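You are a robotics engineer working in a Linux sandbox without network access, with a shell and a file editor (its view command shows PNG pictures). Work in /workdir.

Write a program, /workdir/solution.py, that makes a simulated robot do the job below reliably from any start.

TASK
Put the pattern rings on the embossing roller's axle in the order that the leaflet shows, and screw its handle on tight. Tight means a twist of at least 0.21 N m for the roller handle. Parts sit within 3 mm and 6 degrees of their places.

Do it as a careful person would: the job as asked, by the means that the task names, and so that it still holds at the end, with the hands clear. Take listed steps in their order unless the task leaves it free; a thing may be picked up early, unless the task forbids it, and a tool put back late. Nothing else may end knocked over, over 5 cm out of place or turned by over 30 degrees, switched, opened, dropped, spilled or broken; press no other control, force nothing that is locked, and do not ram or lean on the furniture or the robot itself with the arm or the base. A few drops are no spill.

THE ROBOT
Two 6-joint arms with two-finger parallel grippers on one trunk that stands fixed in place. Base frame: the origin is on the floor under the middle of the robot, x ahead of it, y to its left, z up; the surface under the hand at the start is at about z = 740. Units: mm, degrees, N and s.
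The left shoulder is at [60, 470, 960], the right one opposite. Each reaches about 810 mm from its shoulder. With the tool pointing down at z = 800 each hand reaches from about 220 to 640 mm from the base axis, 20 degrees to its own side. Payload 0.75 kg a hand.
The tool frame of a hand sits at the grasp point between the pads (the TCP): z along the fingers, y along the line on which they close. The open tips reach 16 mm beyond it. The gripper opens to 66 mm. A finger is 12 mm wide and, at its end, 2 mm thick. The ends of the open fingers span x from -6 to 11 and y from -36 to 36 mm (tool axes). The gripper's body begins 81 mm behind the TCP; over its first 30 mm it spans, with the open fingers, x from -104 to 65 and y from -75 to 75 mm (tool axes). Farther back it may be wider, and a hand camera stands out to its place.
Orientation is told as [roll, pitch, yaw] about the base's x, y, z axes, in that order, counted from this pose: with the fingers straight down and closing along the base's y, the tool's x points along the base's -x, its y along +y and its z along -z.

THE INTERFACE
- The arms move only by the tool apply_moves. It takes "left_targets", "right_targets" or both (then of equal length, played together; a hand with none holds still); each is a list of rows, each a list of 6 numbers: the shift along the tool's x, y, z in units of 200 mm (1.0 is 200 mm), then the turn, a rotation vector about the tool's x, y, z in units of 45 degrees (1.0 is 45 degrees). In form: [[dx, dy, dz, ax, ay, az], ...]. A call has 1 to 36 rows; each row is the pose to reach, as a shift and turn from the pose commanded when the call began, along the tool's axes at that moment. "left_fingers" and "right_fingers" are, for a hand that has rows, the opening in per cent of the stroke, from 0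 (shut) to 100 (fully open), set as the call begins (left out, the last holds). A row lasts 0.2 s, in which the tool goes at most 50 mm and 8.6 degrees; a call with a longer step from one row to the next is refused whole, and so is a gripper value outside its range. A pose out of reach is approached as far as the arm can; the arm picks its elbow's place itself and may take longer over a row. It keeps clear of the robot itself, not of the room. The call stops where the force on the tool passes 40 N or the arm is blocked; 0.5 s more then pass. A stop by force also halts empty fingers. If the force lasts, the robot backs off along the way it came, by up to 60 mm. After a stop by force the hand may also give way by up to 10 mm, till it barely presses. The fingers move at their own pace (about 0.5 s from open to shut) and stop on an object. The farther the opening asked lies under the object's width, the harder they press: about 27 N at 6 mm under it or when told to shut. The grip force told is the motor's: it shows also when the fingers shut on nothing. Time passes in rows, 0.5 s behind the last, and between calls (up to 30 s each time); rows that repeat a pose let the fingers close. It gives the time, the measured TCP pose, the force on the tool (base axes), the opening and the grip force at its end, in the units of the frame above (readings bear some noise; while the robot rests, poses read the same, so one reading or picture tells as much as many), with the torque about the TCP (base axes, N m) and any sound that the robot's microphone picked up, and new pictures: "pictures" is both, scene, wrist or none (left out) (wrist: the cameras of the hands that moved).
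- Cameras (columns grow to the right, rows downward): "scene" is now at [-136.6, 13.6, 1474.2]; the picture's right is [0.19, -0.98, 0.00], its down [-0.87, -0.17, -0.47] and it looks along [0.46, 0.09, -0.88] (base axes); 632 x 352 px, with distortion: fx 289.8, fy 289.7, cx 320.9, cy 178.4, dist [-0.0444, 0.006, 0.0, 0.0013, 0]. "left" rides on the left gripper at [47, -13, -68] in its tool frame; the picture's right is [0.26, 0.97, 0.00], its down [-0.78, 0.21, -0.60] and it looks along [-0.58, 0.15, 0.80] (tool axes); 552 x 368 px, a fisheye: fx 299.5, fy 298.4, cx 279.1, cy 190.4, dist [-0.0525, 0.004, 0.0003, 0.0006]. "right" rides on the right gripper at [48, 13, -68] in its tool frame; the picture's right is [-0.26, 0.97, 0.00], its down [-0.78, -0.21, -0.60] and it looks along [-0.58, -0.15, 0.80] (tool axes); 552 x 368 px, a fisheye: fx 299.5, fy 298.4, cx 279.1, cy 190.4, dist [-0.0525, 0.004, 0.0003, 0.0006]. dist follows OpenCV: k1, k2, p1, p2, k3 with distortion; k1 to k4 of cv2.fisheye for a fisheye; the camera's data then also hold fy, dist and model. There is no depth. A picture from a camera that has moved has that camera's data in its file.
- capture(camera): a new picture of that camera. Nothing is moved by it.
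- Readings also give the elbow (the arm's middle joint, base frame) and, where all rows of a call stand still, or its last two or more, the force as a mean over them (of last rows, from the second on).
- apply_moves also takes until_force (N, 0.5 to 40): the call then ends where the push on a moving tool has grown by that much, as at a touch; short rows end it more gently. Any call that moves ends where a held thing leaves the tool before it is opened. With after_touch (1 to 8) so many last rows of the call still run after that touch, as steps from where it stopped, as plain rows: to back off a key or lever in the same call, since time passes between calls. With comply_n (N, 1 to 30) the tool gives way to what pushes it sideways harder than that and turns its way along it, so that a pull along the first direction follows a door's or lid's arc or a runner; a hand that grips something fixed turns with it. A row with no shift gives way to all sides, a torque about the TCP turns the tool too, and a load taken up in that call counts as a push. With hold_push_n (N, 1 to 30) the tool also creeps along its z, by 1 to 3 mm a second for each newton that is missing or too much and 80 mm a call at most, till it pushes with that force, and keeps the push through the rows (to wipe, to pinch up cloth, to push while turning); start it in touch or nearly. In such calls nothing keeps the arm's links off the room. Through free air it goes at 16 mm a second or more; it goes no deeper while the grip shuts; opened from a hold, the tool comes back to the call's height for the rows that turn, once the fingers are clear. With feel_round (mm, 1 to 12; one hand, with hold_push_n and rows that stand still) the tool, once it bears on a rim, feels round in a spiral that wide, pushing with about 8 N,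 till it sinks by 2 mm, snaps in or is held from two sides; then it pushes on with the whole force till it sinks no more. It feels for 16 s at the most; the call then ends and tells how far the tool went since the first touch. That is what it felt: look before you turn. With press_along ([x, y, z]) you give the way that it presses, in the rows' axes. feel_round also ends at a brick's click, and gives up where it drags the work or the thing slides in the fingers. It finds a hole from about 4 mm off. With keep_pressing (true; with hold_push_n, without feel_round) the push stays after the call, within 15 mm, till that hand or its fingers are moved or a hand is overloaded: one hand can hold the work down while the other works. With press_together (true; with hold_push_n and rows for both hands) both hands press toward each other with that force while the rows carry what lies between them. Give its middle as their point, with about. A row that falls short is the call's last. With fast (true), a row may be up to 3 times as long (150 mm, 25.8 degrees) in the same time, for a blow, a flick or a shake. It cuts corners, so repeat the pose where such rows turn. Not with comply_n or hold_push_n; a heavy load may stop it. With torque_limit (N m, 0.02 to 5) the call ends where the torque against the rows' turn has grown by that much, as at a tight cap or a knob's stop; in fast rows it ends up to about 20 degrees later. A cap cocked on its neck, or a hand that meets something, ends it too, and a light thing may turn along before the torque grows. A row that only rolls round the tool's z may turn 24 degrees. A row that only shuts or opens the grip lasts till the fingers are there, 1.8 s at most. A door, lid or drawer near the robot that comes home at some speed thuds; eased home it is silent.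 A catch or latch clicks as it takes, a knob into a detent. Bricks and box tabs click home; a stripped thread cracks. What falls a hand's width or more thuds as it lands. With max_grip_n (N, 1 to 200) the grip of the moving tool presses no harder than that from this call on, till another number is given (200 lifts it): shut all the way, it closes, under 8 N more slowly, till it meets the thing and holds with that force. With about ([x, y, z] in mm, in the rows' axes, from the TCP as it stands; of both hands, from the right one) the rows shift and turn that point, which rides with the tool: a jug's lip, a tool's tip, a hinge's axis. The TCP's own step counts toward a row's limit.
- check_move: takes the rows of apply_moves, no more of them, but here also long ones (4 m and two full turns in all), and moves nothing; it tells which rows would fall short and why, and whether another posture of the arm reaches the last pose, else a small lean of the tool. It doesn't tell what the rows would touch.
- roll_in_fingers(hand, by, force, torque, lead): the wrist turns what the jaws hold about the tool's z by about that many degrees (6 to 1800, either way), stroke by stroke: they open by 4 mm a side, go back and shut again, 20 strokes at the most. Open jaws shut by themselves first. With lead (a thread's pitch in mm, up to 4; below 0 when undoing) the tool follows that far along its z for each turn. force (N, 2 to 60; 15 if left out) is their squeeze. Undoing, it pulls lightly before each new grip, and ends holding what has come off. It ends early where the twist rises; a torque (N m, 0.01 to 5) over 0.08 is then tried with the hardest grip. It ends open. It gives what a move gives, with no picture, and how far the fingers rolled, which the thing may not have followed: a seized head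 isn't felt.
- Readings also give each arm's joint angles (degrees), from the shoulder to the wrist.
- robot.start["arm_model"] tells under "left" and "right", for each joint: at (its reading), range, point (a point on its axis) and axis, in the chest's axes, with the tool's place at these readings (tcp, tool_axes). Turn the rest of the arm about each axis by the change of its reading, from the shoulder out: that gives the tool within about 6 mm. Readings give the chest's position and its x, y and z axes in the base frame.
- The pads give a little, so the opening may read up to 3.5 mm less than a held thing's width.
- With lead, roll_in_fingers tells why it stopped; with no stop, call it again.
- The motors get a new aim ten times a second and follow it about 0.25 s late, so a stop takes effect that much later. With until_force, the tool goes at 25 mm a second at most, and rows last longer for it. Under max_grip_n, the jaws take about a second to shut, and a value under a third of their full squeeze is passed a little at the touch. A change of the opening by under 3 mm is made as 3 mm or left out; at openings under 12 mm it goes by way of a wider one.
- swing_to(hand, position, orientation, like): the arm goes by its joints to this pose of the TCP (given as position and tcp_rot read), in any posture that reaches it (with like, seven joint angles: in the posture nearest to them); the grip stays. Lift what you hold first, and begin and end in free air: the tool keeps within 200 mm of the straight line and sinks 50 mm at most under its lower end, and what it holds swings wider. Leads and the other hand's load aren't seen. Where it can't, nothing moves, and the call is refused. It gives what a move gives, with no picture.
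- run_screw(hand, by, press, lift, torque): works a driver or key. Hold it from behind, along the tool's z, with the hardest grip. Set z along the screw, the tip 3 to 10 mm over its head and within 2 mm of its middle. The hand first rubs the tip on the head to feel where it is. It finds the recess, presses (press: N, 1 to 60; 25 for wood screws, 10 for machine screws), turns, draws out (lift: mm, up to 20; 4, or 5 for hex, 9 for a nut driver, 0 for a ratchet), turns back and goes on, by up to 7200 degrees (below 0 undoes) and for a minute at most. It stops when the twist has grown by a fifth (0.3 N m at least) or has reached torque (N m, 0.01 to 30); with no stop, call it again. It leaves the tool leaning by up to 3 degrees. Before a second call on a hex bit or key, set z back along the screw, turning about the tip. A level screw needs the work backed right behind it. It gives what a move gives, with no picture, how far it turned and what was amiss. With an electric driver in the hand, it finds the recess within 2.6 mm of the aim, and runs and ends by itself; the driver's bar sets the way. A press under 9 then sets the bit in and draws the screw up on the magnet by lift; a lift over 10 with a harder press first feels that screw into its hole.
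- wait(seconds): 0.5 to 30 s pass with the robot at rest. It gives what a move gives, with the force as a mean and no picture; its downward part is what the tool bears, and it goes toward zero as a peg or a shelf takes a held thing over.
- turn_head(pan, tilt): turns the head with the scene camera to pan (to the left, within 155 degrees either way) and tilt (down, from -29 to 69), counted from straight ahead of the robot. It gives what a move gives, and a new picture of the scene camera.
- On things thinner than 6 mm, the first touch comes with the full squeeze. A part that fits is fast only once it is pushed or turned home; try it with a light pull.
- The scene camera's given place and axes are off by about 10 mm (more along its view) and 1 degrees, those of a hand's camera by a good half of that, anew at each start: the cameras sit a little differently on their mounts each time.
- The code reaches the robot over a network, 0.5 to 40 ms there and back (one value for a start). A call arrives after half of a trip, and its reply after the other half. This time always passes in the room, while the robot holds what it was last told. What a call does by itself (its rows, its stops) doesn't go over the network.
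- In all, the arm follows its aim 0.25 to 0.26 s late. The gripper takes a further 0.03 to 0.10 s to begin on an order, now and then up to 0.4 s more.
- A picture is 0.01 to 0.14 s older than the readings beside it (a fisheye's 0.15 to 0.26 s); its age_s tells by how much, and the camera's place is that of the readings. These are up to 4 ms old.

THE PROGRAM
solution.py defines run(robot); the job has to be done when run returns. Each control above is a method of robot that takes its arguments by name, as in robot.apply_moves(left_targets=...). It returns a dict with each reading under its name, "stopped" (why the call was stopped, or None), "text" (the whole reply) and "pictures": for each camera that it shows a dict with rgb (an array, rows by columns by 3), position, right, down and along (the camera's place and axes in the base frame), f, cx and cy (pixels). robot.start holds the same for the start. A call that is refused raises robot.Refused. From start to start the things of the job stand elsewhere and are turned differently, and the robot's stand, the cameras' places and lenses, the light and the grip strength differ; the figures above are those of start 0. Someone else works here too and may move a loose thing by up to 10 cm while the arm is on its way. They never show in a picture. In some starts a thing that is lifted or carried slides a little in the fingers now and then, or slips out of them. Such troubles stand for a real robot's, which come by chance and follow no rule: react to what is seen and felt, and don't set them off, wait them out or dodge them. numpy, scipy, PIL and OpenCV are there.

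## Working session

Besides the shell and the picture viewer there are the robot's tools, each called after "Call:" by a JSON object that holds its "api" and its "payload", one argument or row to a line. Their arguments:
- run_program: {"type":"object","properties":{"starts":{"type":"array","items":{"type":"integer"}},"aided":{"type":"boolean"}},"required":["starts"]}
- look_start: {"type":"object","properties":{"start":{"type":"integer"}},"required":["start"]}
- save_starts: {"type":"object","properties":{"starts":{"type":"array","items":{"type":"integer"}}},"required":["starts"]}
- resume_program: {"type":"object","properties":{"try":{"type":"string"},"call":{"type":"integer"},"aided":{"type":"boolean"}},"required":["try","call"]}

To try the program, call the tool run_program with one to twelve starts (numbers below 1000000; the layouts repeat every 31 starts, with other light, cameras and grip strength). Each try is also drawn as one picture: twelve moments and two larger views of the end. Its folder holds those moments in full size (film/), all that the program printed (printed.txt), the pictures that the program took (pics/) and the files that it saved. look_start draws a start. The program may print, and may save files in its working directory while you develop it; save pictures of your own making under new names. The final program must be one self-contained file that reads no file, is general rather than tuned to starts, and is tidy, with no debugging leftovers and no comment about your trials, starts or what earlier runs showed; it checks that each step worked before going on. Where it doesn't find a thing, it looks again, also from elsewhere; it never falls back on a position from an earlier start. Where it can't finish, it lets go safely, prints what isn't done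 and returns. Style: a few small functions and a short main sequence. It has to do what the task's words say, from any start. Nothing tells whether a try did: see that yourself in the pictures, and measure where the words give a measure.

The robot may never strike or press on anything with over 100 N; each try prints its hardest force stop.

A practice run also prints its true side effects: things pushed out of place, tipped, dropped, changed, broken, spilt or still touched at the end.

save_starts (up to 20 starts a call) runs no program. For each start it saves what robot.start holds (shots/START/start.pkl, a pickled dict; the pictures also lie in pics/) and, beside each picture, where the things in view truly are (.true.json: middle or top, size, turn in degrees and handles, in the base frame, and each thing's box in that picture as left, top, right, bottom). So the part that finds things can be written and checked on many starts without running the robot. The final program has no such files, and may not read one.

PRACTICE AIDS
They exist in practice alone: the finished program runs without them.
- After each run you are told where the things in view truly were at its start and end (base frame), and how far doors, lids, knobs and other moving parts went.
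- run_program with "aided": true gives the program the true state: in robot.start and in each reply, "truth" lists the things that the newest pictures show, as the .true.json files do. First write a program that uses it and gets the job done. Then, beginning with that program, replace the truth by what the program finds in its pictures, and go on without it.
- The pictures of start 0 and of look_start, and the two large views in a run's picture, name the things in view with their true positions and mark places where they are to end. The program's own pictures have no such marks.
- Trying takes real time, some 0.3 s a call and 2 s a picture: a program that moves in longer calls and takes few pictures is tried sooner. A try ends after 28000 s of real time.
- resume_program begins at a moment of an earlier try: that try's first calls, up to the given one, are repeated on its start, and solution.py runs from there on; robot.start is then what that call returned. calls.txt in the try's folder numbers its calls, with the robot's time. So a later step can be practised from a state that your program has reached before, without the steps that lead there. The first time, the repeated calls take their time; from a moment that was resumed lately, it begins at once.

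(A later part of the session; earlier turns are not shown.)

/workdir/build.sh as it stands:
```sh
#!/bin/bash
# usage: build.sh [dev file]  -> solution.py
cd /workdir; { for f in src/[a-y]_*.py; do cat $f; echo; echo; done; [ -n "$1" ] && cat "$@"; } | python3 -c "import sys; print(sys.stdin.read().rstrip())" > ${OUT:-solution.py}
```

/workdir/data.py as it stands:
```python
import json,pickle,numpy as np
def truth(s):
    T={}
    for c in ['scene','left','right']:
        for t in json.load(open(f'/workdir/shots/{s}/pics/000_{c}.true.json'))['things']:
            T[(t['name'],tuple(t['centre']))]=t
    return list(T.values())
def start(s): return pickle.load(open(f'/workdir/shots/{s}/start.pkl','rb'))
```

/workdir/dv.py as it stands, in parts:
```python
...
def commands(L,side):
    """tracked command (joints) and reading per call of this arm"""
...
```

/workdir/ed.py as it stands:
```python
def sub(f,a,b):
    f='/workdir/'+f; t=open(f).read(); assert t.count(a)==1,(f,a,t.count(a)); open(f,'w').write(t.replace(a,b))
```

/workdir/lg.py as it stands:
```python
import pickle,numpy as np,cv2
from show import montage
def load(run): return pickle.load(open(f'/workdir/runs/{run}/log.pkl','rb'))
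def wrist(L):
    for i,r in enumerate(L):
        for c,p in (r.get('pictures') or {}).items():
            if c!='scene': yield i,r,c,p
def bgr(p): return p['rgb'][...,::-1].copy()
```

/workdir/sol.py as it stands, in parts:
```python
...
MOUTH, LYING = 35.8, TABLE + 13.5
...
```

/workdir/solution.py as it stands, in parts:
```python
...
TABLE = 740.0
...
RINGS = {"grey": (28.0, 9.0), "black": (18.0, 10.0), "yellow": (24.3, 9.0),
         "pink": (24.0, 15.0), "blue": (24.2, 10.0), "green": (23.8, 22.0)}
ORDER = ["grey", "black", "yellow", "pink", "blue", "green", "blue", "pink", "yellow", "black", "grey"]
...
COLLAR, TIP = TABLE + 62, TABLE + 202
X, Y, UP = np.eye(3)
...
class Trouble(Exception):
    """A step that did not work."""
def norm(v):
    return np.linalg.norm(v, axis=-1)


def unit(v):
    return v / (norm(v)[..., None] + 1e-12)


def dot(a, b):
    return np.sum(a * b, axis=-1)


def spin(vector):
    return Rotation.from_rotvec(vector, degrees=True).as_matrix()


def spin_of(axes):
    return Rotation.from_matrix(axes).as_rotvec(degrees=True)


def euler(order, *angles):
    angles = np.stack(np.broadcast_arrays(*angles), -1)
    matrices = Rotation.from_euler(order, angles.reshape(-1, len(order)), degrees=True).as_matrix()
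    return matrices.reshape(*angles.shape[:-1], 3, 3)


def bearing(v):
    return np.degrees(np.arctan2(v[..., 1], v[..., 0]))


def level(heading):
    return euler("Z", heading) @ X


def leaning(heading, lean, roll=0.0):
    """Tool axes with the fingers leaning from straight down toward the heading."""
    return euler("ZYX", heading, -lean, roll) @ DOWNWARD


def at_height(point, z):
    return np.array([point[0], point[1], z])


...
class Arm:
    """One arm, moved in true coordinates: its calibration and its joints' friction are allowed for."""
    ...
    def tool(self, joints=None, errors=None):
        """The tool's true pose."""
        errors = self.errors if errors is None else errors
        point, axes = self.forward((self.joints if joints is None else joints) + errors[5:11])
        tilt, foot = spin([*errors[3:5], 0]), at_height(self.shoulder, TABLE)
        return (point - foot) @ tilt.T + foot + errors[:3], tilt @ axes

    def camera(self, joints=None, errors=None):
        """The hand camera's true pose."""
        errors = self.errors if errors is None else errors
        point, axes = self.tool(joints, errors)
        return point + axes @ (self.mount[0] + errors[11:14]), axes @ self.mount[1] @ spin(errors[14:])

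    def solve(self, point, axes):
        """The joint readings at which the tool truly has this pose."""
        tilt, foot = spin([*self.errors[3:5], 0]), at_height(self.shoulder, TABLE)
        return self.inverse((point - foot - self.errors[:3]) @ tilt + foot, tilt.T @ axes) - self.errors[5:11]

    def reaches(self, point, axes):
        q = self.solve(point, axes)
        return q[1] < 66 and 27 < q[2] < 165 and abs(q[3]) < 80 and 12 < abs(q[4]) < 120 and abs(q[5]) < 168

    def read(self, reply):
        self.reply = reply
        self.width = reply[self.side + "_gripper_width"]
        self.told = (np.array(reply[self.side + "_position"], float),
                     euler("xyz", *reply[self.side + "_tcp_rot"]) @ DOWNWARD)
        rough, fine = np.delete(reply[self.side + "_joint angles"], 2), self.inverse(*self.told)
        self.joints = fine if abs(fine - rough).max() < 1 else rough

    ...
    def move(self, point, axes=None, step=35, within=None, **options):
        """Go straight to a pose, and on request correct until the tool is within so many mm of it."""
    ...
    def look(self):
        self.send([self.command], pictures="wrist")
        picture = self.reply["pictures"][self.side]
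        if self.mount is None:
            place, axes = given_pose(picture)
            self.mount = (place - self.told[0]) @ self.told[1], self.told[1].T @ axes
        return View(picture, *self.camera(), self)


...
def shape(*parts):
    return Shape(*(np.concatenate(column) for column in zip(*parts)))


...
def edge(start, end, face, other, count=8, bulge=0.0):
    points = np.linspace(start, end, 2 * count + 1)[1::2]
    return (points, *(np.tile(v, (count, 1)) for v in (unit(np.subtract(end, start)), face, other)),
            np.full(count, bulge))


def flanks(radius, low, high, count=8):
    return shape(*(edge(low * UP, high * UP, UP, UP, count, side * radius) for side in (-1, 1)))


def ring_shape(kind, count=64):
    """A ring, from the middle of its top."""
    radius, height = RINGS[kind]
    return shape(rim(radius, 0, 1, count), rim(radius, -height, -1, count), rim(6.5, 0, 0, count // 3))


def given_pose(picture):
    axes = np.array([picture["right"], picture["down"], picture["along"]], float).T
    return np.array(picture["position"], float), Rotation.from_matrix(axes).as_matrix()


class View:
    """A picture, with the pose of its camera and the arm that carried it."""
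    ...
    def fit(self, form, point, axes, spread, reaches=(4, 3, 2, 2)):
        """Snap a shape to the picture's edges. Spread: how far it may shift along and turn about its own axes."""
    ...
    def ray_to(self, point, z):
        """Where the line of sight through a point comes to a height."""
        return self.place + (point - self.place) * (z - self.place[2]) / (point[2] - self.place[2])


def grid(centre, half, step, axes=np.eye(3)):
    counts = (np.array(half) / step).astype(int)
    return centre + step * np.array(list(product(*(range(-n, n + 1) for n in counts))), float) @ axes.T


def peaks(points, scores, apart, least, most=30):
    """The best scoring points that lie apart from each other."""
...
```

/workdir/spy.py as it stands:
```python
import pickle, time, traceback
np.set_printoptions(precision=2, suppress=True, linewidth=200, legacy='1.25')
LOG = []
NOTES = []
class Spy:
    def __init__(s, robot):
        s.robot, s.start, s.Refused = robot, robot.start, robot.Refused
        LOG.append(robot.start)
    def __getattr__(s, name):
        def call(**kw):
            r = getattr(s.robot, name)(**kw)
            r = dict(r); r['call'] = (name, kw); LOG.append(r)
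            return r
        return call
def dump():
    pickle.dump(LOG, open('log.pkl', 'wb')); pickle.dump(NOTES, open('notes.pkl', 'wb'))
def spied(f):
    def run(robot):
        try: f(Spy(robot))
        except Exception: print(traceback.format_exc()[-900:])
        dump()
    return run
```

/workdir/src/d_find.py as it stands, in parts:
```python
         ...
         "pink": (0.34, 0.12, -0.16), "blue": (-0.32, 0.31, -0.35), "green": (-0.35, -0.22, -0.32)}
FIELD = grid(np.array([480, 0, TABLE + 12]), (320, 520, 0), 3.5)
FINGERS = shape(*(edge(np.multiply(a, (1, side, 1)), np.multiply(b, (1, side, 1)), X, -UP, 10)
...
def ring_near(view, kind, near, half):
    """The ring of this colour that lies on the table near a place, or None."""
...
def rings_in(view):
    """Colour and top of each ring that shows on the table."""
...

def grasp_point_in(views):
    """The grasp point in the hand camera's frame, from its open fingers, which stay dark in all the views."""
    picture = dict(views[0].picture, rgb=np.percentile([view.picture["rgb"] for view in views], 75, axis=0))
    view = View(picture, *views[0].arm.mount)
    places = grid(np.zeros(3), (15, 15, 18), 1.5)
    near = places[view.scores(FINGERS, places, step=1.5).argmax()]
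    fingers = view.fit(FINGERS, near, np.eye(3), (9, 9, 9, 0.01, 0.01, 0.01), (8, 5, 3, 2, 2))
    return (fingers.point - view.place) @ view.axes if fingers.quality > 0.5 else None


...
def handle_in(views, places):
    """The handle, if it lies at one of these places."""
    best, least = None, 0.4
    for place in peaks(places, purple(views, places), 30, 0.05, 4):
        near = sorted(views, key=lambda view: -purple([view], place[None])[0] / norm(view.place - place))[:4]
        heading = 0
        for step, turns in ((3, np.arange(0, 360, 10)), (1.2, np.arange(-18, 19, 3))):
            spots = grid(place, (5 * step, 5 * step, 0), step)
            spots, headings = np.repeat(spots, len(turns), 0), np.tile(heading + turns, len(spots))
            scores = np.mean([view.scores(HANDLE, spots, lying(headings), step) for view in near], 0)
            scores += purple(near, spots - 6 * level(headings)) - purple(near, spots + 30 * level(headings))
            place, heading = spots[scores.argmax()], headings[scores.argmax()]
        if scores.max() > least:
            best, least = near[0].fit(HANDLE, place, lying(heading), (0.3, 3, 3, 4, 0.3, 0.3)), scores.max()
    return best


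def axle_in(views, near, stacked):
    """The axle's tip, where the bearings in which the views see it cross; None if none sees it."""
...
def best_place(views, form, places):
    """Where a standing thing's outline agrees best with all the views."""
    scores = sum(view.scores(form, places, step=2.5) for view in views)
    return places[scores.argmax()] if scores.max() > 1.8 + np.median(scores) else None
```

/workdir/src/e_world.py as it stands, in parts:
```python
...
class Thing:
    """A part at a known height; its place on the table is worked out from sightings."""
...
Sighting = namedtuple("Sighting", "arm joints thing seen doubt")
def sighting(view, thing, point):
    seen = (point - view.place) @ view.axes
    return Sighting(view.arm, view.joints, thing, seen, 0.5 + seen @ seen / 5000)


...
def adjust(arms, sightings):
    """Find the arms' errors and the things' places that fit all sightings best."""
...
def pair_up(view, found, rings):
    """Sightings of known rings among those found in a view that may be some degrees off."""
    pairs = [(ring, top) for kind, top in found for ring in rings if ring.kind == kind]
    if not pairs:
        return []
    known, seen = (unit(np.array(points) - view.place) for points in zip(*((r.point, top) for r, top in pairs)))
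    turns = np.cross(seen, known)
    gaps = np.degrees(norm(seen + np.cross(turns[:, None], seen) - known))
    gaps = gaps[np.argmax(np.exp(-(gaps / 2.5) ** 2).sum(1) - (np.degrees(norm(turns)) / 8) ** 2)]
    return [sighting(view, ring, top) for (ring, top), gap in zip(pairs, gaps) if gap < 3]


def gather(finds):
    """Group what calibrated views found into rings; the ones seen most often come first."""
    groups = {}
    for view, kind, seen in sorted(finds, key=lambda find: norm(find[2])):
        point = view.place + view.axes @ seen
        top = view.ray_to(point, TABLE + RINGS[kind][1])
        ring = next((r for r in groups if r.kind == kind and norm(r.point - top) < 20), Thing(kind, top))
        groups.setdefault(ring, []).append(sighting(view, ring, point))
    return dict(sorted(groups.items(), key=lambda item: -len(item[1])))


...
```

```bash
cd /workdir && python3 - <<'E'
from ed import sub
sub('src/d_find.py','best, least = None, 0.4','best, least = None, 0.62')
sub('src/d_find.py','FIELD = grid(np.array([480, 0, TABLE + 12]), (320, 520, 0), 3.5)','FIELD = grid(np.array([480, 0, LYING]), (320, 520, 0), 3.5)')
sub('src/d_find.py','''def grasp_point_in(views):''','''def ring_at(view, kind, top, axes, half):
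    """A ring off the table, within so many mm of where it should be along these axes, or None."""
    places = grid(top, half, 1.0, axes)
    near = places[view.scores(ring_shape(kind, 32), places, step=1.5).argmax()]
    ring = view.fit(ring_shape(kind), near, np.eye(3), (5, 5, 5, 8, 8, 0.01), (12, 8, 5, 3, 2, 2))
    return ring if ring.quality > 0.35 else None


def grasp_point_in(views):''')
t=open('src/e_world.py').read()
a=t.index('def gather')
t=t[:a]+'''def gather(finds, kinds):
    """Group what calibrated views found into rings with their sightings, keeping those seen most often."""
    groups = {}
    for view, kind, seen in sorted(finds, key=lambda find: norm(find[2])):
        point = view.place + view.axes @ seen
        top = view.ray_to(point, TABLE + RINGS[kind][1])
        ring = next((r for r in groups if r.kind == kind and norm(r.point - top) < 20), Thing(kind, top))
        groups.setdefault(ring, []).append(sighting(view, ring, point))
    ranked = sorted(groups, key=lambda ring: -len(groups[ring]))
    return {ring: groups[ring] for kind in RINGS for ring in [r for r in ranked if r.kind == kind][:kinds.count(kind)]}


def finds_in(views):
    return [(view, kind, (top - view.place) @ view.axes) for view in views for kind, top in rings_in(view)]


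def calibrate(arms, scene, views):
    """Calibrate the arms on the rings and on their own fingers. Gives the rings."""
    rings = [Thing(kind, scene.ray_to(top, TABLE + RINGS[kind][1])) for kind, top in rings_in(scene)]
    finds, fingers = finds_in(views), []
    for arm in arms:
        seen = grasp_point_in([view for view in views if view.arm is arm])
        if seen is None:
            raise Trouble(f"the {arm.side} fingers do not show in their camera")
        fingers.append(Sighting(arm, arm.joints, None, seen, 0.5))
    paired = [seen for view in views for seen in pair_up(view, [find[1:] for find in finds if find[0] is view], rings)]
    if len(paired) < 8:
        raise Trouble("too few rings show on the table")
    for _ in range(4):
        adjust(arms, fingers + paired)
        for view in views:
            view.place, view.axes = view.arm.camera(view.joints)
        rings = list(dict.fromkeys(seen.thing for seen in paired))
        paired = sum(gather(finds, ORDER).values(), [])
    return rings
'''
t=t.replace('''    pairs = [(ring, top) for kind, top in found for ring in rings if ring.kind == kind]''','''    pairs = [(ring, view.place + view.axes @ seen) for kind, seen in found for ring in rings if ring.kind == kind]''')
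open('src/e_world.py','w').write(t)
E
cat > src/f_bench.py <<'E'
# ---------------------------------------------------------------- the table, and the way round what is on it

# Poses from which the right hand looks over the table (point; heading, lean, roll); the left hand mirrors them.
SURVEY = [((260, -350, 1030), (130, -15, -30)), ((220, -90, 1030), (80, -10, -15)),
          ((260, -30, 1030), (-55, -10, 5)), ((340, 10, 1040), (-20, 25, 10)),
          ((460, -200, 1030), (-5, -25, 20)), ((400, -320, 1060), (70, 25, 20))]
HIGH = TIP + 58
ROD = flanks(6, -125, -10, 10)
# The leaflet's sloping front, from the middle of its foot.
SHEET = np.array([[0, -210, 0], [0, 210, 0], [134, 210, 265], [134, -210, 265]], float)
LEAFLET = shape(*(edge(start, end, -X, UP, 30) for start, end in zip(SHEET, np.roll(SHEET, 1, 0))))


def park(arm):
    travel(arm, np.array([300, -400 * arm.sign, 1050]), leaning(16 * arm.sign, 0), **arm.fingers(66))


def travel(arm, point, axes, **options):
    """Go to a pose by way of the air above the axle."""
    here = arm.tool()[0]
    if norm((point - here)[:2]) > 15 or norm(spin_of(arm.tool()[1].T @ axes)) > 10:
        if here[2] < HIGH - 15:
            arm.move(at_height(here, HIGH))
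        if point[2] < HIGH - 15:
            arm.move(at_height(point, HIGH), axes, **options)
    arm.move(point, axes, **options)


def balls_of(arm, joints, gap):
    """Centres and radii of balls that cover the hand and the forearm."""
    finger = ((0, 14, 1.5), (8, 14, 1.5), (-2, 5, 3.5), (7, 5, 3.5), (-3, -7, 6), (7, -7, 6), (0, -28, 12), (0, -58, 18))
    balls = [(x, side * (gap / 2 + radius), z, radius) for side in (-1, 1) for x, z, radius in finger]
    balls += [(x, y, -98, 20) for x in (-17, 17) for y in (-57, -28, 0, 28, 57)]
    balls += [(50, 13 * arm.sign, -80, 18), (-84, 0, -122, 26), (-50, 0, -130, 26)]
    balls = np.array(balls + [(0, 0, z, 42) for z in (-130, -165, -200)])
    point, axes = arm.tool(joints)
    centres = point + balls[:, :3] @ axes.T
    elbow = arm.shoulder + euler("ZY", arm.sign * joints[0], joints[1]) @ arm.UPPER
    return np.r_[centres, np.linspace(centres[-1], elbow, 8)], np.r_[balls[:, 3], np.full(8, 38)]


class Bench:
    """What is known of the table: the loose parts, the axle with its stack of rings, and the leaflet."""

    def __init__(self, robot):
        self.robot, self.arms = robot, [Arm(robot, "left"), Arm(robot, "right")]
        self.parts, self.stack, self.axle, self.leaflet = [], [], None, None
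        self.tips, self.held = {}, None

    @property
    def stacked(self):
        return COLLAR + sum(RINGS[kind][1] for kind in self.stack)

    @property
    def nearest(self):
        return min(self.arms, key=lambda arm: norm(arm.shoulder - self.axle))

    def use(self, arm):
        for other in self.arms:
            if other is not arm and other.tool()[0][1] * other.sign > -390 or other.tool()[0][2] < HIGH and other is not arm:
                park(other)
        return arm

    def look_round(self, turn=0):
        views = []
        for arm in self.arms:
            for point, (heading, lean, roll) in SURVEY:
                axes = leaning((heading + turn) * arm.sign, lean, roll * arm.sign)
                travel(self.use(arm), np.multiply(point, (1, arm.sign, 1)), axes, **arm.fingers(66))
                views.append(arm.look())
        return views

    def survey(self, turn):
        """Calibrate the arms and find everything."""
        for arm in self.arms:
            park(arm)
            arm.swing(*arm.tool())
        picture = self.robot.turn_head(pan=turn / 2, tilt=52)["pictures"]["scene"]
        views = self.look_round(turn)
        self.parts = calibrate(self.arms, View(picture, *given_pose(picture)), views)
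        self.add_handle(views)
        self.axle = best_place(views, ROD, grid(np.array([480, 0, TIP]), (200, 300, 0), 2.5))
        if self.axle is None:
            raise Trouble("the axle does not show")
        self.leaflet = best_place(views, LEAFLET, grid(at_height(self.axle, TABLE) + 170 * X, (100, 150, 0), 2.5))
        if self.leaflet is None:
            raise Trouble("the leaflet does not show")

    def add_handle(self, views):
        handle = handle_in(views, FIELD)
        if handle:
            self.parts.append(Thing("handle", handle.point, handle.axes))

    def search(self, turn):
        """Find the loose parts anew."""
        views = self.look_round(turn)
        self.parts = list(gather(finds_in(views), ORDER[len(self.stack):]))
        self.add_handle(views)

    def tip(self, arm):
        """The axle's tip as this arm sees it from several sides."""
        if arm not in self.tips:
            views = []
            for turn in (35, -35, 0):
                heading = bearing(self.axle - arm.shoulder) + turn
                travel(self.use(arm), at_height(self.axle - 35 * level(heading), HIGH - 12), leaning(heading, 35))
                views.append(arm.look())
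            tip = axle_in(views, self.axle, self.stacked)
            if tip is None:
                raise Trouble("the axle's tip does not show")
            self.tips[arm] = tip
        return self.tips[arm]

    def posts(self, but):
        """Upright cylinders (x, y, radius, top) round everything but one part."""
        posts = [(*self.axle[:2], radius, top) for radius, top in ((43, TABLE + 46), (28, self.stacked), (7, TIP))]
        posts += [(*(self.axle + 40 * side * Y)[:2], 14, TABLE + 8) for side in (-1, 1)]
        for part in self.parts:
            if part is not but and part.kind == "handle":
                posts += [(*(part.point + z * part.axes[:, 2])[:2], 18, TABLE + 28) for z in (-24, -9, 6)]
            elif part is not but:
                posts.append((*part.point[:2], RINGS[part.kind][0], part.point[2]))
        return np.array(posts)

    def gaps(self, points, but):
        """How far points are from the nearest thing."""
        posts, (x, y, z) = self.posts(but), (points - self.leaflet).T
        aside, above = norm(points[:, None, :2] - posts[:, :2]) - posts[:, 2], points[:, 2:] - posts[:, 3]
        leaflet = np.max([0.45 * z - 0.89 * x, abs(y) - 210, 0.22 * z + 0.98 * (x - 193)], 0)
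        return np.minimum(np.hypot(aside.clip(0), above.clip(0)).min(1), leaflet)

    def room(self, arm, point, axes, gap, but):
        """How much room the hand has at a pose and on its way up from there; very little if it is out of reach."""
        if not (arm.reaches(point, axes) and arm.reaches(point + 45 * UP, axes)):
            return -100
        rooms = []
        for rise in (0, 150):
            centres, radii = balls_of(arm, arm.solve(point + rise * UP, axes), gap)
            rooms += [np.min(self.gaps(centres, but) - radii), np.min((centres[:, 2] - radii - TABLE)[radii > 15])]
        return min(*rooms, 10)

    def free_spots(self, but):
        """The places on the table, in front of the axle and near both arms, that are farthest from other things."""
        spots = grid(at_height(self.axle - 120 * X, TABLE) * (1, 0, 1), (80, 240, 0), 10)
        stretch = np.array([norm((spots - arm.shoulder)[:, :2]) - (540 if arm is self.nearest else 620) for arm in self.arms])
        scores = np.minimum(self.gaps(spots, but), 75) - 0.5 * stretch.clip(0).sum(0)
        return peaks(spots, scores + 0.05 * np.minimum(norm(spots - self.axle), 300), 30, 40, 5)
E
cat > src/g_rings.py <<'E'
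# ---------------------------------------------------------------- picking up and setting down

# The corner of the fingers that is lowest when the hand leans.
NAIL = np.array([8.6, 0, 15.6])
# A way to hold a part: the tool's pose at the table, the fingers' opening, whether the part
# can go to the axle as it is held, and how awkward all that is.
Grip = namedtuple("Grip", "part arm point axes gap direct cost")


def width_of(part):
    return 26 if part.kind == "handle" else 2 * RINGS[part.kind][0]


def check_hold(grip, width):
    if not -5 < grip.arm.width - width < 3:
        raise Trouble(f"the {grip.part.kind} part is not in the fingers")


def ring_grips(bench, ring):
    radius, height = RINGS[ring.kind]
    gap = min(2 * radius + 12, 66)
    for arm, lean in product(bench.arms, (10, 20, 30, 35, 40, 45)):
        over = leaning(bearing(bench.axle - arm.shoulder), lean)
        direct = lean >= 30 and arm.reaches(bench.axle + 40 * UP - over @ NAIL, over)
        for turn in range(-90, 91, 15):
            axes = leaning(bearing(ring.point - arm.shoulder) + turn, lean)
            point = at_height(ring.point, TABLE + height / 5) - axes @ NAIL
            cost = abs(turn) / 40 + abs(lean - 35) / 10 + norm(ring.point - bench.axle) / 200 + 6 * (not direct)
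            yield Grip(ring, arm, point, axes, gap, direct, cost - bench.room(arm, point, axes, gap, ring))


def find_again(bench, part, view):
    """Where a part lies now. One that does not show is struck from the list."""
    if part.kind == "handle":
        handle = handle_in([view], grid(at_height(part.point, LYING), (130, 130, 0), 3.5))
        poses = [handle[:2]] if handle else []
    else:
        top = ring_near(view, part.kind, part.point, 12)
        tops = [top] if top is not None else [top for kind, top in rings_in(view) if kind == part.kind]
        tops = [view.ray_to(top, part.point[2]) for top in tops]
        poses = [(top, part.axes) for top in tops if bench.gaps(top[None], part)[0] > 10]
    if not poses:
        bench.parts.remove(part)
        raise Trouble(f"the {part.kind} part is not where it was")
    return poses[0]


def pick_up(bench, grip):
    """Look at the part from above, take it and lift it a little."""
    arm, part, (point, axes) = bench.use(grip.arm), grip.part, (grip.part.point, grip.part.axes)
    travel(arm, grip.point + 45 * UP, grip.axes, **arm.fingers(grip.gap))
    part.point, part.axes = find_again(bench, part, arm.look())
    turn = spin_of(part.axes @ axes.T) * UP
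    if norm(part.point - point) > 6 or norm(turn) > 6:
        raise Trouble(f"the {part.kind} part has moved")
    grip = grip._replace(point=at_height(part.point + spin(turn) @ (grip.point - point), grip.point[2]),
                         axes=spin(turn) @ grip.axes)
    arm.move(grip.point + 25 * UP, grip.axes, within=1.2)
    lower(arm, grip.point, grip.axes)
    bench.held = grip
    arm.grip(0)
    check_hold(grip, width_of(part))
    arm.move(grip.point + 45 * UP)
    return grip


def lower(arm, point, axes):
    """Go down a short way where something may be in the way."""
    arm.move(point, axes, step=8, free=False)
    if arm.tool()[0][2] > point[2] + 3:
        raise Trouble("the hand met something on its way down")


def set_down(bench, grip):
    """Put the held part on a free spot from which it can go to the axle."""
    arm, part, ways = grip.arm, grip.part, []
    for spot, turn in product(bench.free_spots(part), (0, -30, 30, -60, 60)):
        spot = at_height(spot, part.point[2])
        swing = euler("Z", bearing(spot - arm.shoulder) + turn + 90 - bearing(grip.axes[:, 1]))
        point, axes = spot + swing @ (grip.point - part.point), swing @ grip.axes
        backward = dot(swing @ part.axes[:, 2], unit(bench.nearest.shoulder - spot)) > 0.8
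        cost = 0.1 * len(ways) + 4 * backward - bench.room(arm, point, axes, grip.gap, part)
        ways.append((cost, point, axes, spot, swing @ part.axes))
    if not ways or min(way[0] for way in ways) > 10:
        raise Trouble(f"there is no free spot for the {part.kind} part")
    _, point, axes, part.point, part.axes = min(ways, key=lambda way: way[0])
    travel(arm, point + 20 * UP, axes)
    arm.move(point + 0.5 * UP, step=8, free=False)
    arm.grip(grip.gap)
    bench.held = None
    arm.move(point + 45 * UP)


def fetch(bench, kind, grips):
    """Take a part so that it can go to the axle, after moving it to a better place if need be."""
    for turn in (0, 20, -20):
        if not any(part.kind == kind for part in bench.parts):
            bench.search(turn)
    for _ in range(3):
        ways = [grip for part in bench.parts if part.kind == kind for grip in grips(bench, part)]
        grip = min(ways, key=lambda grip: grip.cost, default=None)
        if grip is None or grip.cost > 20:
            raise Trouble(f"no {kind} part is to be had")
        if grip.direct:
            bench.tip(grip.arm)
            return pick_up(bench, grip)
        set_down(bench, pick_up(bench, grip))
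    raise Trouble(f"the {kind} part cannot be brought to the axle")


# ---------------------------------------------------------------- the rings

def thread(bench, grip):
    """Slide the held ring down the axle and let go of it just over the stack."""
    arm, kind, tip = grip.arm, grip.part.kind, bench.tip(grip.arm)
    heading, height = bearing(tip - arm.shoulder), RINGS[kind][1]
    axes = euler("Z", heading + 90 - bearing(grip.axes[:, 1])) @ grip.axes
    top = (grip.part.point - grip.point) @ grip.axes
    travel(arm, tip + (height + 36) * UP - axes @ top, axes)
    view, (point, axes) = arm.look(), arm.tool()
    check_hold(grip, width_of(grip.part))
    ring = ring_at(view, kind, point + axes @ top, axes, (8, 2, 8))
    if ring is None:
        raise Trouble(f"the {kind} ring sits badly in the fingers")
    top = (ring.point - point) @ axes
    axes = spin(np.degrees(np.cross(ring.axes[:, 2], UP))) @ axes
    seen = axle_in([view], tip, bench.stacked)
    over = (tip if seen is None else seen) + height * UP - axes @ top
    arm.move(over + 5 * UP, axes, within=0.7)
    deepest = min(TIP - bench.stacked - 1.5, 120)
    for depth in [d for d in (8, 20, 40, 60, 80, 100) if d < deepest - 4] + [deepest]:
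        lower(arm, over - depth * UP, axes)
    arm.grip(min(grip.gap + 4, 66))
    bench.held = None
    bench.parts.remove(grip.part)
    arm.move(over - (deepest - 8) * UP - 45 * level(heading), axes)
E
cat > e7.py <<'E'
def traced(name, show):
    f = globals()[name]
    def g(*a, **k):
        n = len(LOG); r = f(*a, **k)
        s = show(r, *a, **k)
        if s: print(f'[{n}-{len(LOG)}] {name}', s)
        return r
    globals()[name] = g
def keep(view, name, items):
    NOTES.append((name, [i for i, r in enumerate(LOG) if any(p is view.picture for p in (r.get('pictures') or {}).values())][0], view.arm.side, view.place, view.axes, items))
def s_ring(r, view, kind, top, axes, half):
    if r: keep(view, 'ring', [(ring_shape(kind), r.point, r.axes)])
    return (kind, r and ((r.point - top) @ axes, spin_of(r.axes) @ axes, round(r.quality, 2)))
traced('ring_at', s_ring)
def s_axle(r, views, near, stacked):
    for v in views: keep(v, 'axle', [(shape(flanks(4, -11, -1, 10), flanks(6, -45, -15, 10)), near if r is None else r, np.eye(3))])
    return (len(views), None if r is None else (r - near)[:2])
traced('axle_in', s_axle)
traced('pick_up', lambda r, b, g: (g.part.kind, g.arm.side, g.direct, round(g.cost, 1), 'lean', round(np.degrees(np.arccos(-g.axes[2, 2]))), 'shift', (r.point - g.point)[:2], 'w', g.arm.width))
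ERR = []
def s_lower(r, arm, point, axes): ERR.append(arm.tool()[0] - point)
traced('lower', s_lower)
@spied
def run(robot):
    b = Bench(robot); b.survey(0)
    print(len(b.parts), b.axle, b.leaflet - b.axle)
    for kind in ORDER:
        for k in range(3):
            try:
                ERR.clear(); g = fetch(b, kind, ring_grips); thread(b, g); b.stack.append(kind); print('   ', ' '.join(str(e.round(1)) for e in ERR))
                v = g.arm.look(); ring_at(v, kind, at_height(b.tip(g.arm), b.stacked), np.eye(3), (2, 2, 6))
                break
            except Trouble as t:
                print('T', t, len(LOG))
                if b.held: return
    for a in b.arms: park(a)
    NOTES.append(('state', [a.errors for a in b.arms], [a.mount for a in b.arms], b.parts and [(p.kind, p.point, p.axes) for p in b.parts], b.axle, b.leaflet))
E
./build.sh spy.py e7.py && python3 -c "import ast;ast.parse(open('solution.py').read())"
```

```text
(no output)
```

Call:
{"api": "run_program", "payload": {
  "starts": [6],
  "aided": true
}}

```text
start 6: the program crashed; ended at 179 s after 94 calls; force stops 0; side effects: none; picture: runs/011_start6/film.png
truly, at the start (base frame, mm): guide ring middle [540.0, -6.0, 744.0], turned 102.0 degrees; spacer ring middle [362.0, -27.0, 745.0], turned 48.0 degrees; fluted ring middle [369.0, 211.0, 744.0], turned -149.0 degrees; ribbed ring middle [484.0, -192.0, 747.0], turned -92.0 degrees; beaded ring middle [502.0, 180.0, 745.0], turned -138.0 degrees; quilted ring middle [460.0, 79.0, 751.0], turned 123.0 degrees; beaded ring middle [285.0, -216.0, 745.0], turned -99.0 degrees; ribbed ring middle [341.0, -109.0, 747.0], turned -130.0 degrees; fluted ring middle [518.0, -355.0, 744.0], turned 150.0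 degrees; spacer ring middle [281.0, 161.0, 745.0], turned -58.0 degrees; guide ring middle [494.0, -109.0, 744.0], turned 35.0 degrees; roller handle middle [386.0, -226.0, 754.0], turned 17.0 degrees; roller axle middle [440.0, -40.0, 845.0], turned -90.0 degrees; pink macaron box inner wall middle [362.0, -438.0, 741.0], turned to 0.0 degrees (shut 90.0, open 0.0); short pillar middle [396.0, 410.0, 796.0], turned -90.0 degrees; sugar rose middle [292.0, 410.0, 781.0], turned -90.0 degrees
truly, at the end (base frame, mm): guide ring middle [440.0, -40.0, 806.0], turned 124.0 degrees; spacer ring middle [439.0, -40.0, 816.0], turned 39.0 degrees; fluted ring middle [369.0, 211.0, 744.0], turned -149.0 degrees; ribbed ring middle [484.0, -192.0, 747.0], turned -92.0 degrees; beaded ring middle [502.0, 180.0, 745.0], turned -138.0 degrees; quilted ring middle [460.0, 79.0, 751.0], turned 123.0 degrees; beaded ring middle [285.0, -216.0, 745.0], turned -99.0 degrees; ribbed ring middle [341.0, -109.0, 747.0], turned -130.0 degrees; fluted ring middle [518.0, -355.0, 744.0], turned 150.0 degrees; spacer ring middle [281.0, 161.0, 745.0], turned -58.0 degrees; guide ring middle [494.0, -109.0, 744.0], turned 35.0 degrees; roller handle middle [386.0, -226.0, 754.0], turned 17.0 degrees; short pillar middle [396.0, 410.0, 796.0], turned -90.0 degrees; sugar rose middle [292.0, 410.0, 781.0], turned -90.0 degrees; heart topper middle [344.0, 435.0, 796.0], turned -90.0 degrees; roller axle middle [440.0, -40.0, 845.0], turned -90.0 degrees
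truly, parts that move: pink macaron box inner wall turns from 90 (shut) to 0 (open) degrees: 0 at the start, 0 to 0 on the way, 0 at the end; pink macaron box wall top turns from 90 (shut) to 0 (open) degrees: -0 at the start, -0 to -0 on the way, -0 at the end; pink macaron box right front ear turns from 90 (shut) to 0 (open) degrees: -0 at the start, -0 to -0 on the way, -0 at the end; pink macaron box front wall turns from 90 (shut) to 0 (open) degrees: -0 at the start, -0 to -0 on the way, -0 at the end
xle_in (3, array([0.13, 1.21]))
[38-46] pick_up ('grey', 'left', True, -8.1, 'lean', 35, 'shift', array([0.03, 1.01]), 'w', 55.1)
[49-49] ring_at ('grey', (array([-0.88,  0.35,  1.1 ]), array([ 0.42,  0.18, -0.29]), 0.66))
[49-49] axle_in (1, array([0.14, 0.16]))
    [-0.4  1.   0.1] [ 1.1 -1.3  1.4] [ 0.8 -0.9 -0.7] [ 0.1 -0.5  1.7] [ 0.3 -1.2  0.8] [-0.1 -1.5  1.4] [ 1.1 -1.8  2. ] [ 0.8 -1.2  1.3]
[65-65] ring_at ('grey', (array([ 0.05,  0.37, -0.68]), array([-0.15, -0.17, -0.  ]), 0.61))
[65-75] pick_up ('black', 'left', True, -8.6, 'lean', 35, 'shift', array([-0.28,  1.42]), 'w', 34.9)
[78-78] ring_at ('black', (array([ 2.64,  0.3 , -0.27]), array([-0.14,  0.2 ,  0.1 ]), 0.63))
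[78-78] axle_in (1, array([0.13, 0.13]))
    [ 2.8 -0.7  1. ] [-1.7 -0.6  0.8] [-1.1 -0.4  0.7] [-1.2  0.4  1.1] [-1.   0.4  1. ] [-0.6 -0.3 -0.3] [-1.5  0.6 -0.6] [-0.8 -1.  -0.1]
[90-90] ring_at ('black', (array([ 1.29, -1.48, -2.  ]), array([-1.09, -0.93, -0.  ]), 0.53))
 in pick_up
    arm.move(grip.point + 25 * UP, grip.axes, within=1.2)
    ~~~~~~~~^^^^^^^^^^^^^^^^^^^^^^^^^^^^^^^^^^^^^^^^^^^^^
  File "solution.py", line 205, in move
    stopped = self.follow(self.line(point, axes, step), **options)
  File "solution.py", line 187, in follow
    stopped = self.send(commands[1:] + commands[-1:], **options)
  File "solution.py", line 167, in send
    self.read(self.robot.apply_moves(**{self.side + "_targets": targets.tolist()}, **options))
              ~~~~~~~~~~~~~~~~~~~~~~^^^^^^^^^^^^^^^^^^^^^^^^^^^^^^^^^^^^^^^^^^^^^^^^^^^^^^^^^
  File "solution.py", line 924, in call
    r = getattr(s.robot, name)(**kw)
           ~~~~~~~~~~~~^^
Refused: row 5 steps farther than a row can; nothing moved

Traceback (most recent call last):
  File "solution.py", line 934, in run
    dump()
    ~~~~^^
  File "solution.py", line 929, in dump
    pickle.dump(LOG, open('log.pkl', 'wb')); pickle.dump(NOTES, open('notes.pkl', 'wb'))
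                                             ~~~~~~~~~~~^^^^^^^^^^^^^^^^^^^^^^^^^^^^^^^^
_pickle.PicklingError: Can't pickle <class '<run_path>.Shape'>: import of module '<run_path>' failed
```

```bash
cd /workdir && cat > t15.py <<'E'
from dv import *
L=load(sys.argv[1]); a,b=int(sys.argv[3]),int(sys.argv[4])
for i,c,q,r in commands(L,sys.argv[2]):
    if a<=i<=b:
        s=sys.argv[2]; print(i,len(r['call'][1].get(s+'_targets',[])),np.array(r[s+'_position']).round(1),'q',q.round(1),'lag',(c-q).round(2),'F',np.array(r[s+'_wrist_force']).round(0), r['stopped'] or '')
E
python3 t15.py 011_start6 left 36 100
```

```text
36 8 [420.2 -11.8 990.6] q [52.6 26.6 73.   2.6 44.3 -2.4] lag [ 0.22 -2.09  0.02 -0.3  -0.33  0.66] F [ 7. -8. -0.] 
37 1 [420.1 -11.7 990.6] q [52.6 26.6 73.   2.6 44.3 -2.4] lag [ 0.22 -2.06 -0.03 -0.3  -0.31  0.66] F [  7. -10.   0.] 
38 6 [ 536.9    1.9 1005.2] q [ 38.2  53.1  23.1  22.5  73.6 -37.5] lag [ 0.06 -2.12  2.63  0.32 -1.54 -0.65] F [-9.  7. -3.] 
39 9 [539.2  -3.6 808.2] q [ 38.8  59.1  49.2  29.4  44.4 -51.9] lag [-0.24 -0.95  0.01  0.91 -0.61 -0.82] F [-9.  7.  3.] 
40 1 [539.3  -3.6 808.3] q [ 38.8  59.1  49.2  29.4  44.4 -51.8] lag [-0.23 -0.96  0.06  0.93 -0.64 -0.84] F [-8.  6.  2.] 
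41 2 [544.4   0.2 791. ] q [ 38.1  60.9  49.2  31.3  42.6 -54.1] lag [-0.08 -0.78 -0.06  0.46 -0.54 -0.44] F [-5.  4.  3.] 
42 2 [543.5  -1.1 790.6] q [ 38.3  61.   49.3  31.4  42.4 -54.5] lag [ 0.1  -0.62 -0.38  0.36  0.08 -0.05] F [-5.  4.  3.] 
43 5 [543.1  -0.4 764.6] q [ 38.3  63.7  49.   32.7  40.3 -56.1] lag [ 0.09 -0.33 -1.1   0.08  0.27  0.12] F [-5.  4.  3.] 
44 1 [543.3  -0.9 764.6] q [ 38.3  63.8  48.7  32.4  40.5 -55.6] lag [ 0.04 -0.49 -0.73  0.39  0.07 -0.39] F [-9.  8.  3.] 
45 3 [542.9  -1.7 811.3] q [ 38.4  58.9  49.3  30.3  44.1 -52.7] lag [ 0.01 -2.39 -0.35  0.25 -0.03 -0.11] F [ 6. -3. -5.] 
46 8 [ 536.3    3.4 1001.4] q [ 38.   51.2  27.6  23.1  71.2 -39.1] lag [ 0.14 -2.22 -1.13 -0.06  0.37  0.49] F [ 7. -6. -2.] 
47 6 [434.7 -38.7 998.6] q [53.  33.2 60.5  2.8 50.1 -2. ] lag [-0.05 -1.78 -0.93 -0.22  0.35  0.27] F [  8. -11.   1.] 
48 1 [434.7 -38.7 998.7] q [53.  33.2 60.5  2.8 50.1 -2. ] lag [-0.05 -1.78 -0.91 -0.22  0.33  0.27] F [  8. -10.   1.] 
49 3 [437.2 -35.5 970. ] q [52.7 33.6 65.3  2.5 44.8 -2.2] lag [-0.17  0.08 -1.17 -0.04  0.44 -0.09] F [ 1. -1.  2.] 
50 2 [438.  -35.7 970. ] q [52.7 33.9 64.6  2.2 45.4 -2.1] lag [-0.17 -0.06 -1.68  0.18  0.24 -0.19] F [-4.  5. -1.] 
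51 2 [439.6 -37.6 972.4] q [52.7 34.1 64.   2.3 45.4 -2.2] lag [-0.15 -0.25 -1.11  0.37 -0.11 -0.21] F [-6.  7. -2.] 
52 2 [438.  -37.3 968.8] q [52.7 34.1 64.5  2.7 45.1 -2.3] lag [-0.16 -2.02 -0.6   0.08  0.04 -0.18] F [  8. -11.  -0.] 
53 2 [438.6 -36.7 969.3] q [52.7 34.  64.6  2.4 45.  -2.3] lag [-0.14 -2.02 -0.71  0.02  0.16 -0.16] F [ 7. -9. -1.] 
54 2 [438.  -36.2 970. ] q [52.7 33.9 64.6  2.3 45.3 -2.3] lag [-0.18 -1.98 -1.46  0.13  0.1  -0.19] F [ 2. -3. -2.] 
55 3 [439.7 -38.1 959.4] q [52.7 34.5 65.9  2.7 42.7 -2.6] lag [-0.1  -0.4  -0.36 -0.03  0.17  0.15] F [ 1. -2.  3.] 
56 4 [439.6 -37.6 945.3] q [52.7 35.2 67.4  2.7 40.8 -2.6] lag [ 0.12 -0.49 -0.53 -0.11  0.23  0.24] F [ 1. -1.  3.] 
57 4 [439.1 -37.2 927.7] q [52.7 36.  69.4  2.8 37.9 -2.8] lag [ 0.11 -0.21 -0.55 -0.28 -0.03  0.41] F [ 1. -0.  3.] 
58 5 [439.5 -37.8 906.8] q [52.7 37.5 70.8  2.8 35.1 -2.8] lag [ 0.08 -0.44 -0.27 -0.12 -0.17  0.44] F [-0. -1.  3.] 
59 5 [439.3 -38.  887.5] q [52.8 38.9 72.3  3.  32.2 -3. ] lag [ 0.05 -0.34 -0.37 -0.36 -0.09  0.47] F [ 1. -2.  2.] 
60 5 [440.7 -38.2 868. ] q [52.8 40.7 72.8  2.6 30.  -2.5] lag [ 0.05 -0.54  0.2   0.02 -0.64  0.03] F [-0. -1.  3.] 
61 5 [440.6 -37.6 847.3] q [52.8 42.5 73.8  2.5 27.2 -2.4] lag [ 0.02 -0.47 -0.08  0.17 -0.43 -0.15] F [ 0. -2.  3.] 
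62 1 [440.6 -37.6 846.3] q [52.7 42.5 74.1  2.9 26.7 -2.7] lag [ 0.07 -0.5  -0.33 -0.26  0.04  0.21] F [ 0. -1.  2.] 
63 3 [413.7  -0.7 852.8] q [52.8 34.  88.7  2.5 20.7 -2.4] lag [ 0.02 -2.07 -0.51  0.18  0.18 -0.12] F [ 7. -8. -3.] 
64 1 [413.6  -0.7 852.9] q [52.8 34.  88.8  2.4 20.7 -2.4] lag [ 0.01 -2.05 -0.52  0.19  0.17 -0.15] F [ 6. -8. -4.] 
65 7 [ 413.8   -1.1 1001.9] q [52.5 23.3 76.3  2.5 43.6 -2.7] lag [ 0.1  -2.04 -1.56 -0.24  0.86  0.21] F [ 0. -2. -4.] 
66 4 [ 356.6  -25.3 1000.6] q [ 62.   22.3  77.6 -11.6  46.2  23. ] lag [ 0.17 -0.48 -1.57 -0.47  0.39  0.48] F [-2.  4. -2.] 
67 8 [360.  -28.4 812.4] q [ 62.   38.   90.1 -28.7  19.1  43. ] lag [ 0.14 -0.32  0.09 -1.22 -0.34  1.24] F [ 0. -1.  3.] 
68 1 [359.9 -28.3 812.2] q [ 62.1  38.   90.2 -28.8  19.   43.1] lag [ 0.14 -0.32  0.05 -1.15 -0.31  1.16] F [ 0. -2.  3.] 
69 2 [359.2 -25.2 789.9] q [ 62.   40.3  91.2 -34.6  16.3  49.3] lag [-0.12 -0.24 -0.17 -0.05 -0.02 -0.06] F [ 1. -1.  3.] 
70 2 [357.7 -23.1 786. ] q [ 62.   40.6  91.2 -33.4  16.6  48. ] lag [-0.15 -0.4  -0.15 -0.76 -0.39  0.71] F [-2.  1.  1.] 
71 2 [359.  -23.  786.9] q [ 61.9  40.5  91.3 -34.   16.4  48.5] lag [-0.06 -1.97 -0.2  -0.59 -0.12  0.68] F [ 2. -4. -5.] 
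72 5 [360.9 -24.2 762.8] q [ 61.9  43.9  90.4 -40.3  14.5  55.3] lag [ 0.22 -0.53 -0.48 -0.32 -0.48  0.27] F [-2.  5.  4.] 
73 1 [360.3 -25.9 763. ] q [ 61.8  44.   90.3 -39.3  14.1  54. ] lag [ 0.24 -0.6  -0.34 -1.34 -0.09  1.53] F [-4.  5.  4.] 
74 3 [359.  -24.6 805.5] q [ 61.9  38.3  91.3 -30.5  17.7  45. ] lag [ 0.14 -2.3   0.06 -0.31  0.39  0.14] F [ 4. -7. -6.] 
75 8 [ 360.5  -22.2 1004.9] q [ 61.6  21.7  78.  -12.1  45.8  23.5] lag [ 0.14 -1.73 -0.83 -0.13 -0.2   0.34] F [ 2. -3. -2.] 
76 4 [ 442.2  -36.6 1000.7] q [52.5 33.8 59.1  2.  50.8 -1.4] lag [ 0.22 -0.7  -0.54  0.19 -0.1  -0.17] F [-6.  9. -2.] 
77 1 [ 442.2  -36.7 1000.8] q [52.5 33.7 59.2  2.  50.6 -1.4] lag [ 0.21 -0.65 -0.65  0.19  0.05 -0.17] F [-7.  9. -1.] 
78 2 [439.2 -41.5 972.2] q [53.  34.9 62.6  2.2 46.1 -1.1] lag [ 0.22 -0.85  0.74  0.05 -0.94  0.36] F [-0. -1.  3.] 
79 2 [440.5 -39.8 971.4] q [53.  34.7 63.1  1.4 45.7 -0.3] lag [-0.09 -2.49  0.55  0.35 -0.82 -0.41] F [  8. -10.   0.] 
80 3 [439.1 -40.3 959.9] q [53.  34.8 65.3  1.9 43.  -0.4] lag [-0.19 -0.47  0.05  0.33 -0.34 -0.41] F [ 2. -1.  3.] 
81 3 [439.8 -40.  947.8] q [52.9 35.4 66.7  2.  41.1 -0.6] lag [-0.1  -0.52  0.1   0.18 -0.36 -0.18] F [ 0. -2.  3.] 
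82 5 [440.  -39.2 928.2] q [52.8 36.3 68.9  2.2 37.9 -0.9] lag [-0.03 -0.38 -0.07 -0.03 -0.32  0.24] F [ 1. -2.  2.] 
83 5 [440.4 -39.1 908.1] q [52.8 37.6 70.6  2.4 34.9 -1.2] lag [ 0.02 -0.42 -0.04 -0.46 -0.33  0.51] F [ 0. -1.  2.] 
84 5 [441.  -39.7 886.8] q [52.8 39.3 71.7  2.4 32.  -1. ] lag [ 0.22 -0.68  0.16 -0.35 -0.26  0.33] F [ 1. -1.  3.] 
85 4 [440.3 -38.7 866.5] q [52.9 40.8 73.2  2.4 29.3 -1.2] lag [ 0.19 -0.51 -0.19 -0.34 -0.19  0.7 ] F [-0.  1.  2.] 
86 4 [441.2 -40.3 847. ] q [52.9 42.9 73.1  2.5 27.4 -1.4] lag [ 0.17 -0.89  0.67 -0.47 -0.91  0.76] F [-1.  1.  2.] 
87 1 [441.2 -40.7 847.1] q [52.9 43.  73.1  2.7 27.3 -1.4] lag [ 0.17 -0.9   0.67 -0.66 -0.79  0.77] F [ 0. -2.  2.] 
88 3 [414.8  -3.5 854.2] q [52.9 34.3 87.9  1.8 21.1 -0.3] lag [-0.11 -2.41  0.49  0.08 -0.59 -0.19] F [ 5. -8. -3.] 
89 1 [414.8  -3.5 854.6] q [52.9 34.2 88.   1.8 20.9 -0.3] lag [-0.11 -2.35  0.41  0.08 -0.48 -0.18] F [ 5. -7. -4.] 
90 7 [ 413.2   -4.2 1002.5] q [52.9 23.6 75.8  2.  43.6 -0.4] lag [-0.02 -2.24 -0.74  0.23  0.19 -0.25] F [ 0. -1. -4.] 
91 9 [ 366.6  214.4 1002.2] q [ 33.4 -10.5 120.8  21.8  37.  -34.9] lag [-0.28 -1.26 -0.13  0.53  0.07 -0.49] F [ 5. -4.  0.] 
92 8 [367.5 214.3 809.3] q [  33.2   16.2  134.4  109.5   14.1 -126.9] lag [  -0.07   -0.14    0.33 -177.99  -28.76  177.84] F [-0. -1.  2.] 
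93 1 [367.3 214.4 809.1] q [  33.2   16.2  134.4  109.5   14.1 -126.9] lag [  -0.07   -0.14    0.33 -177.99  -28.76  177.84] F [ 1. -1.  1.] 
```

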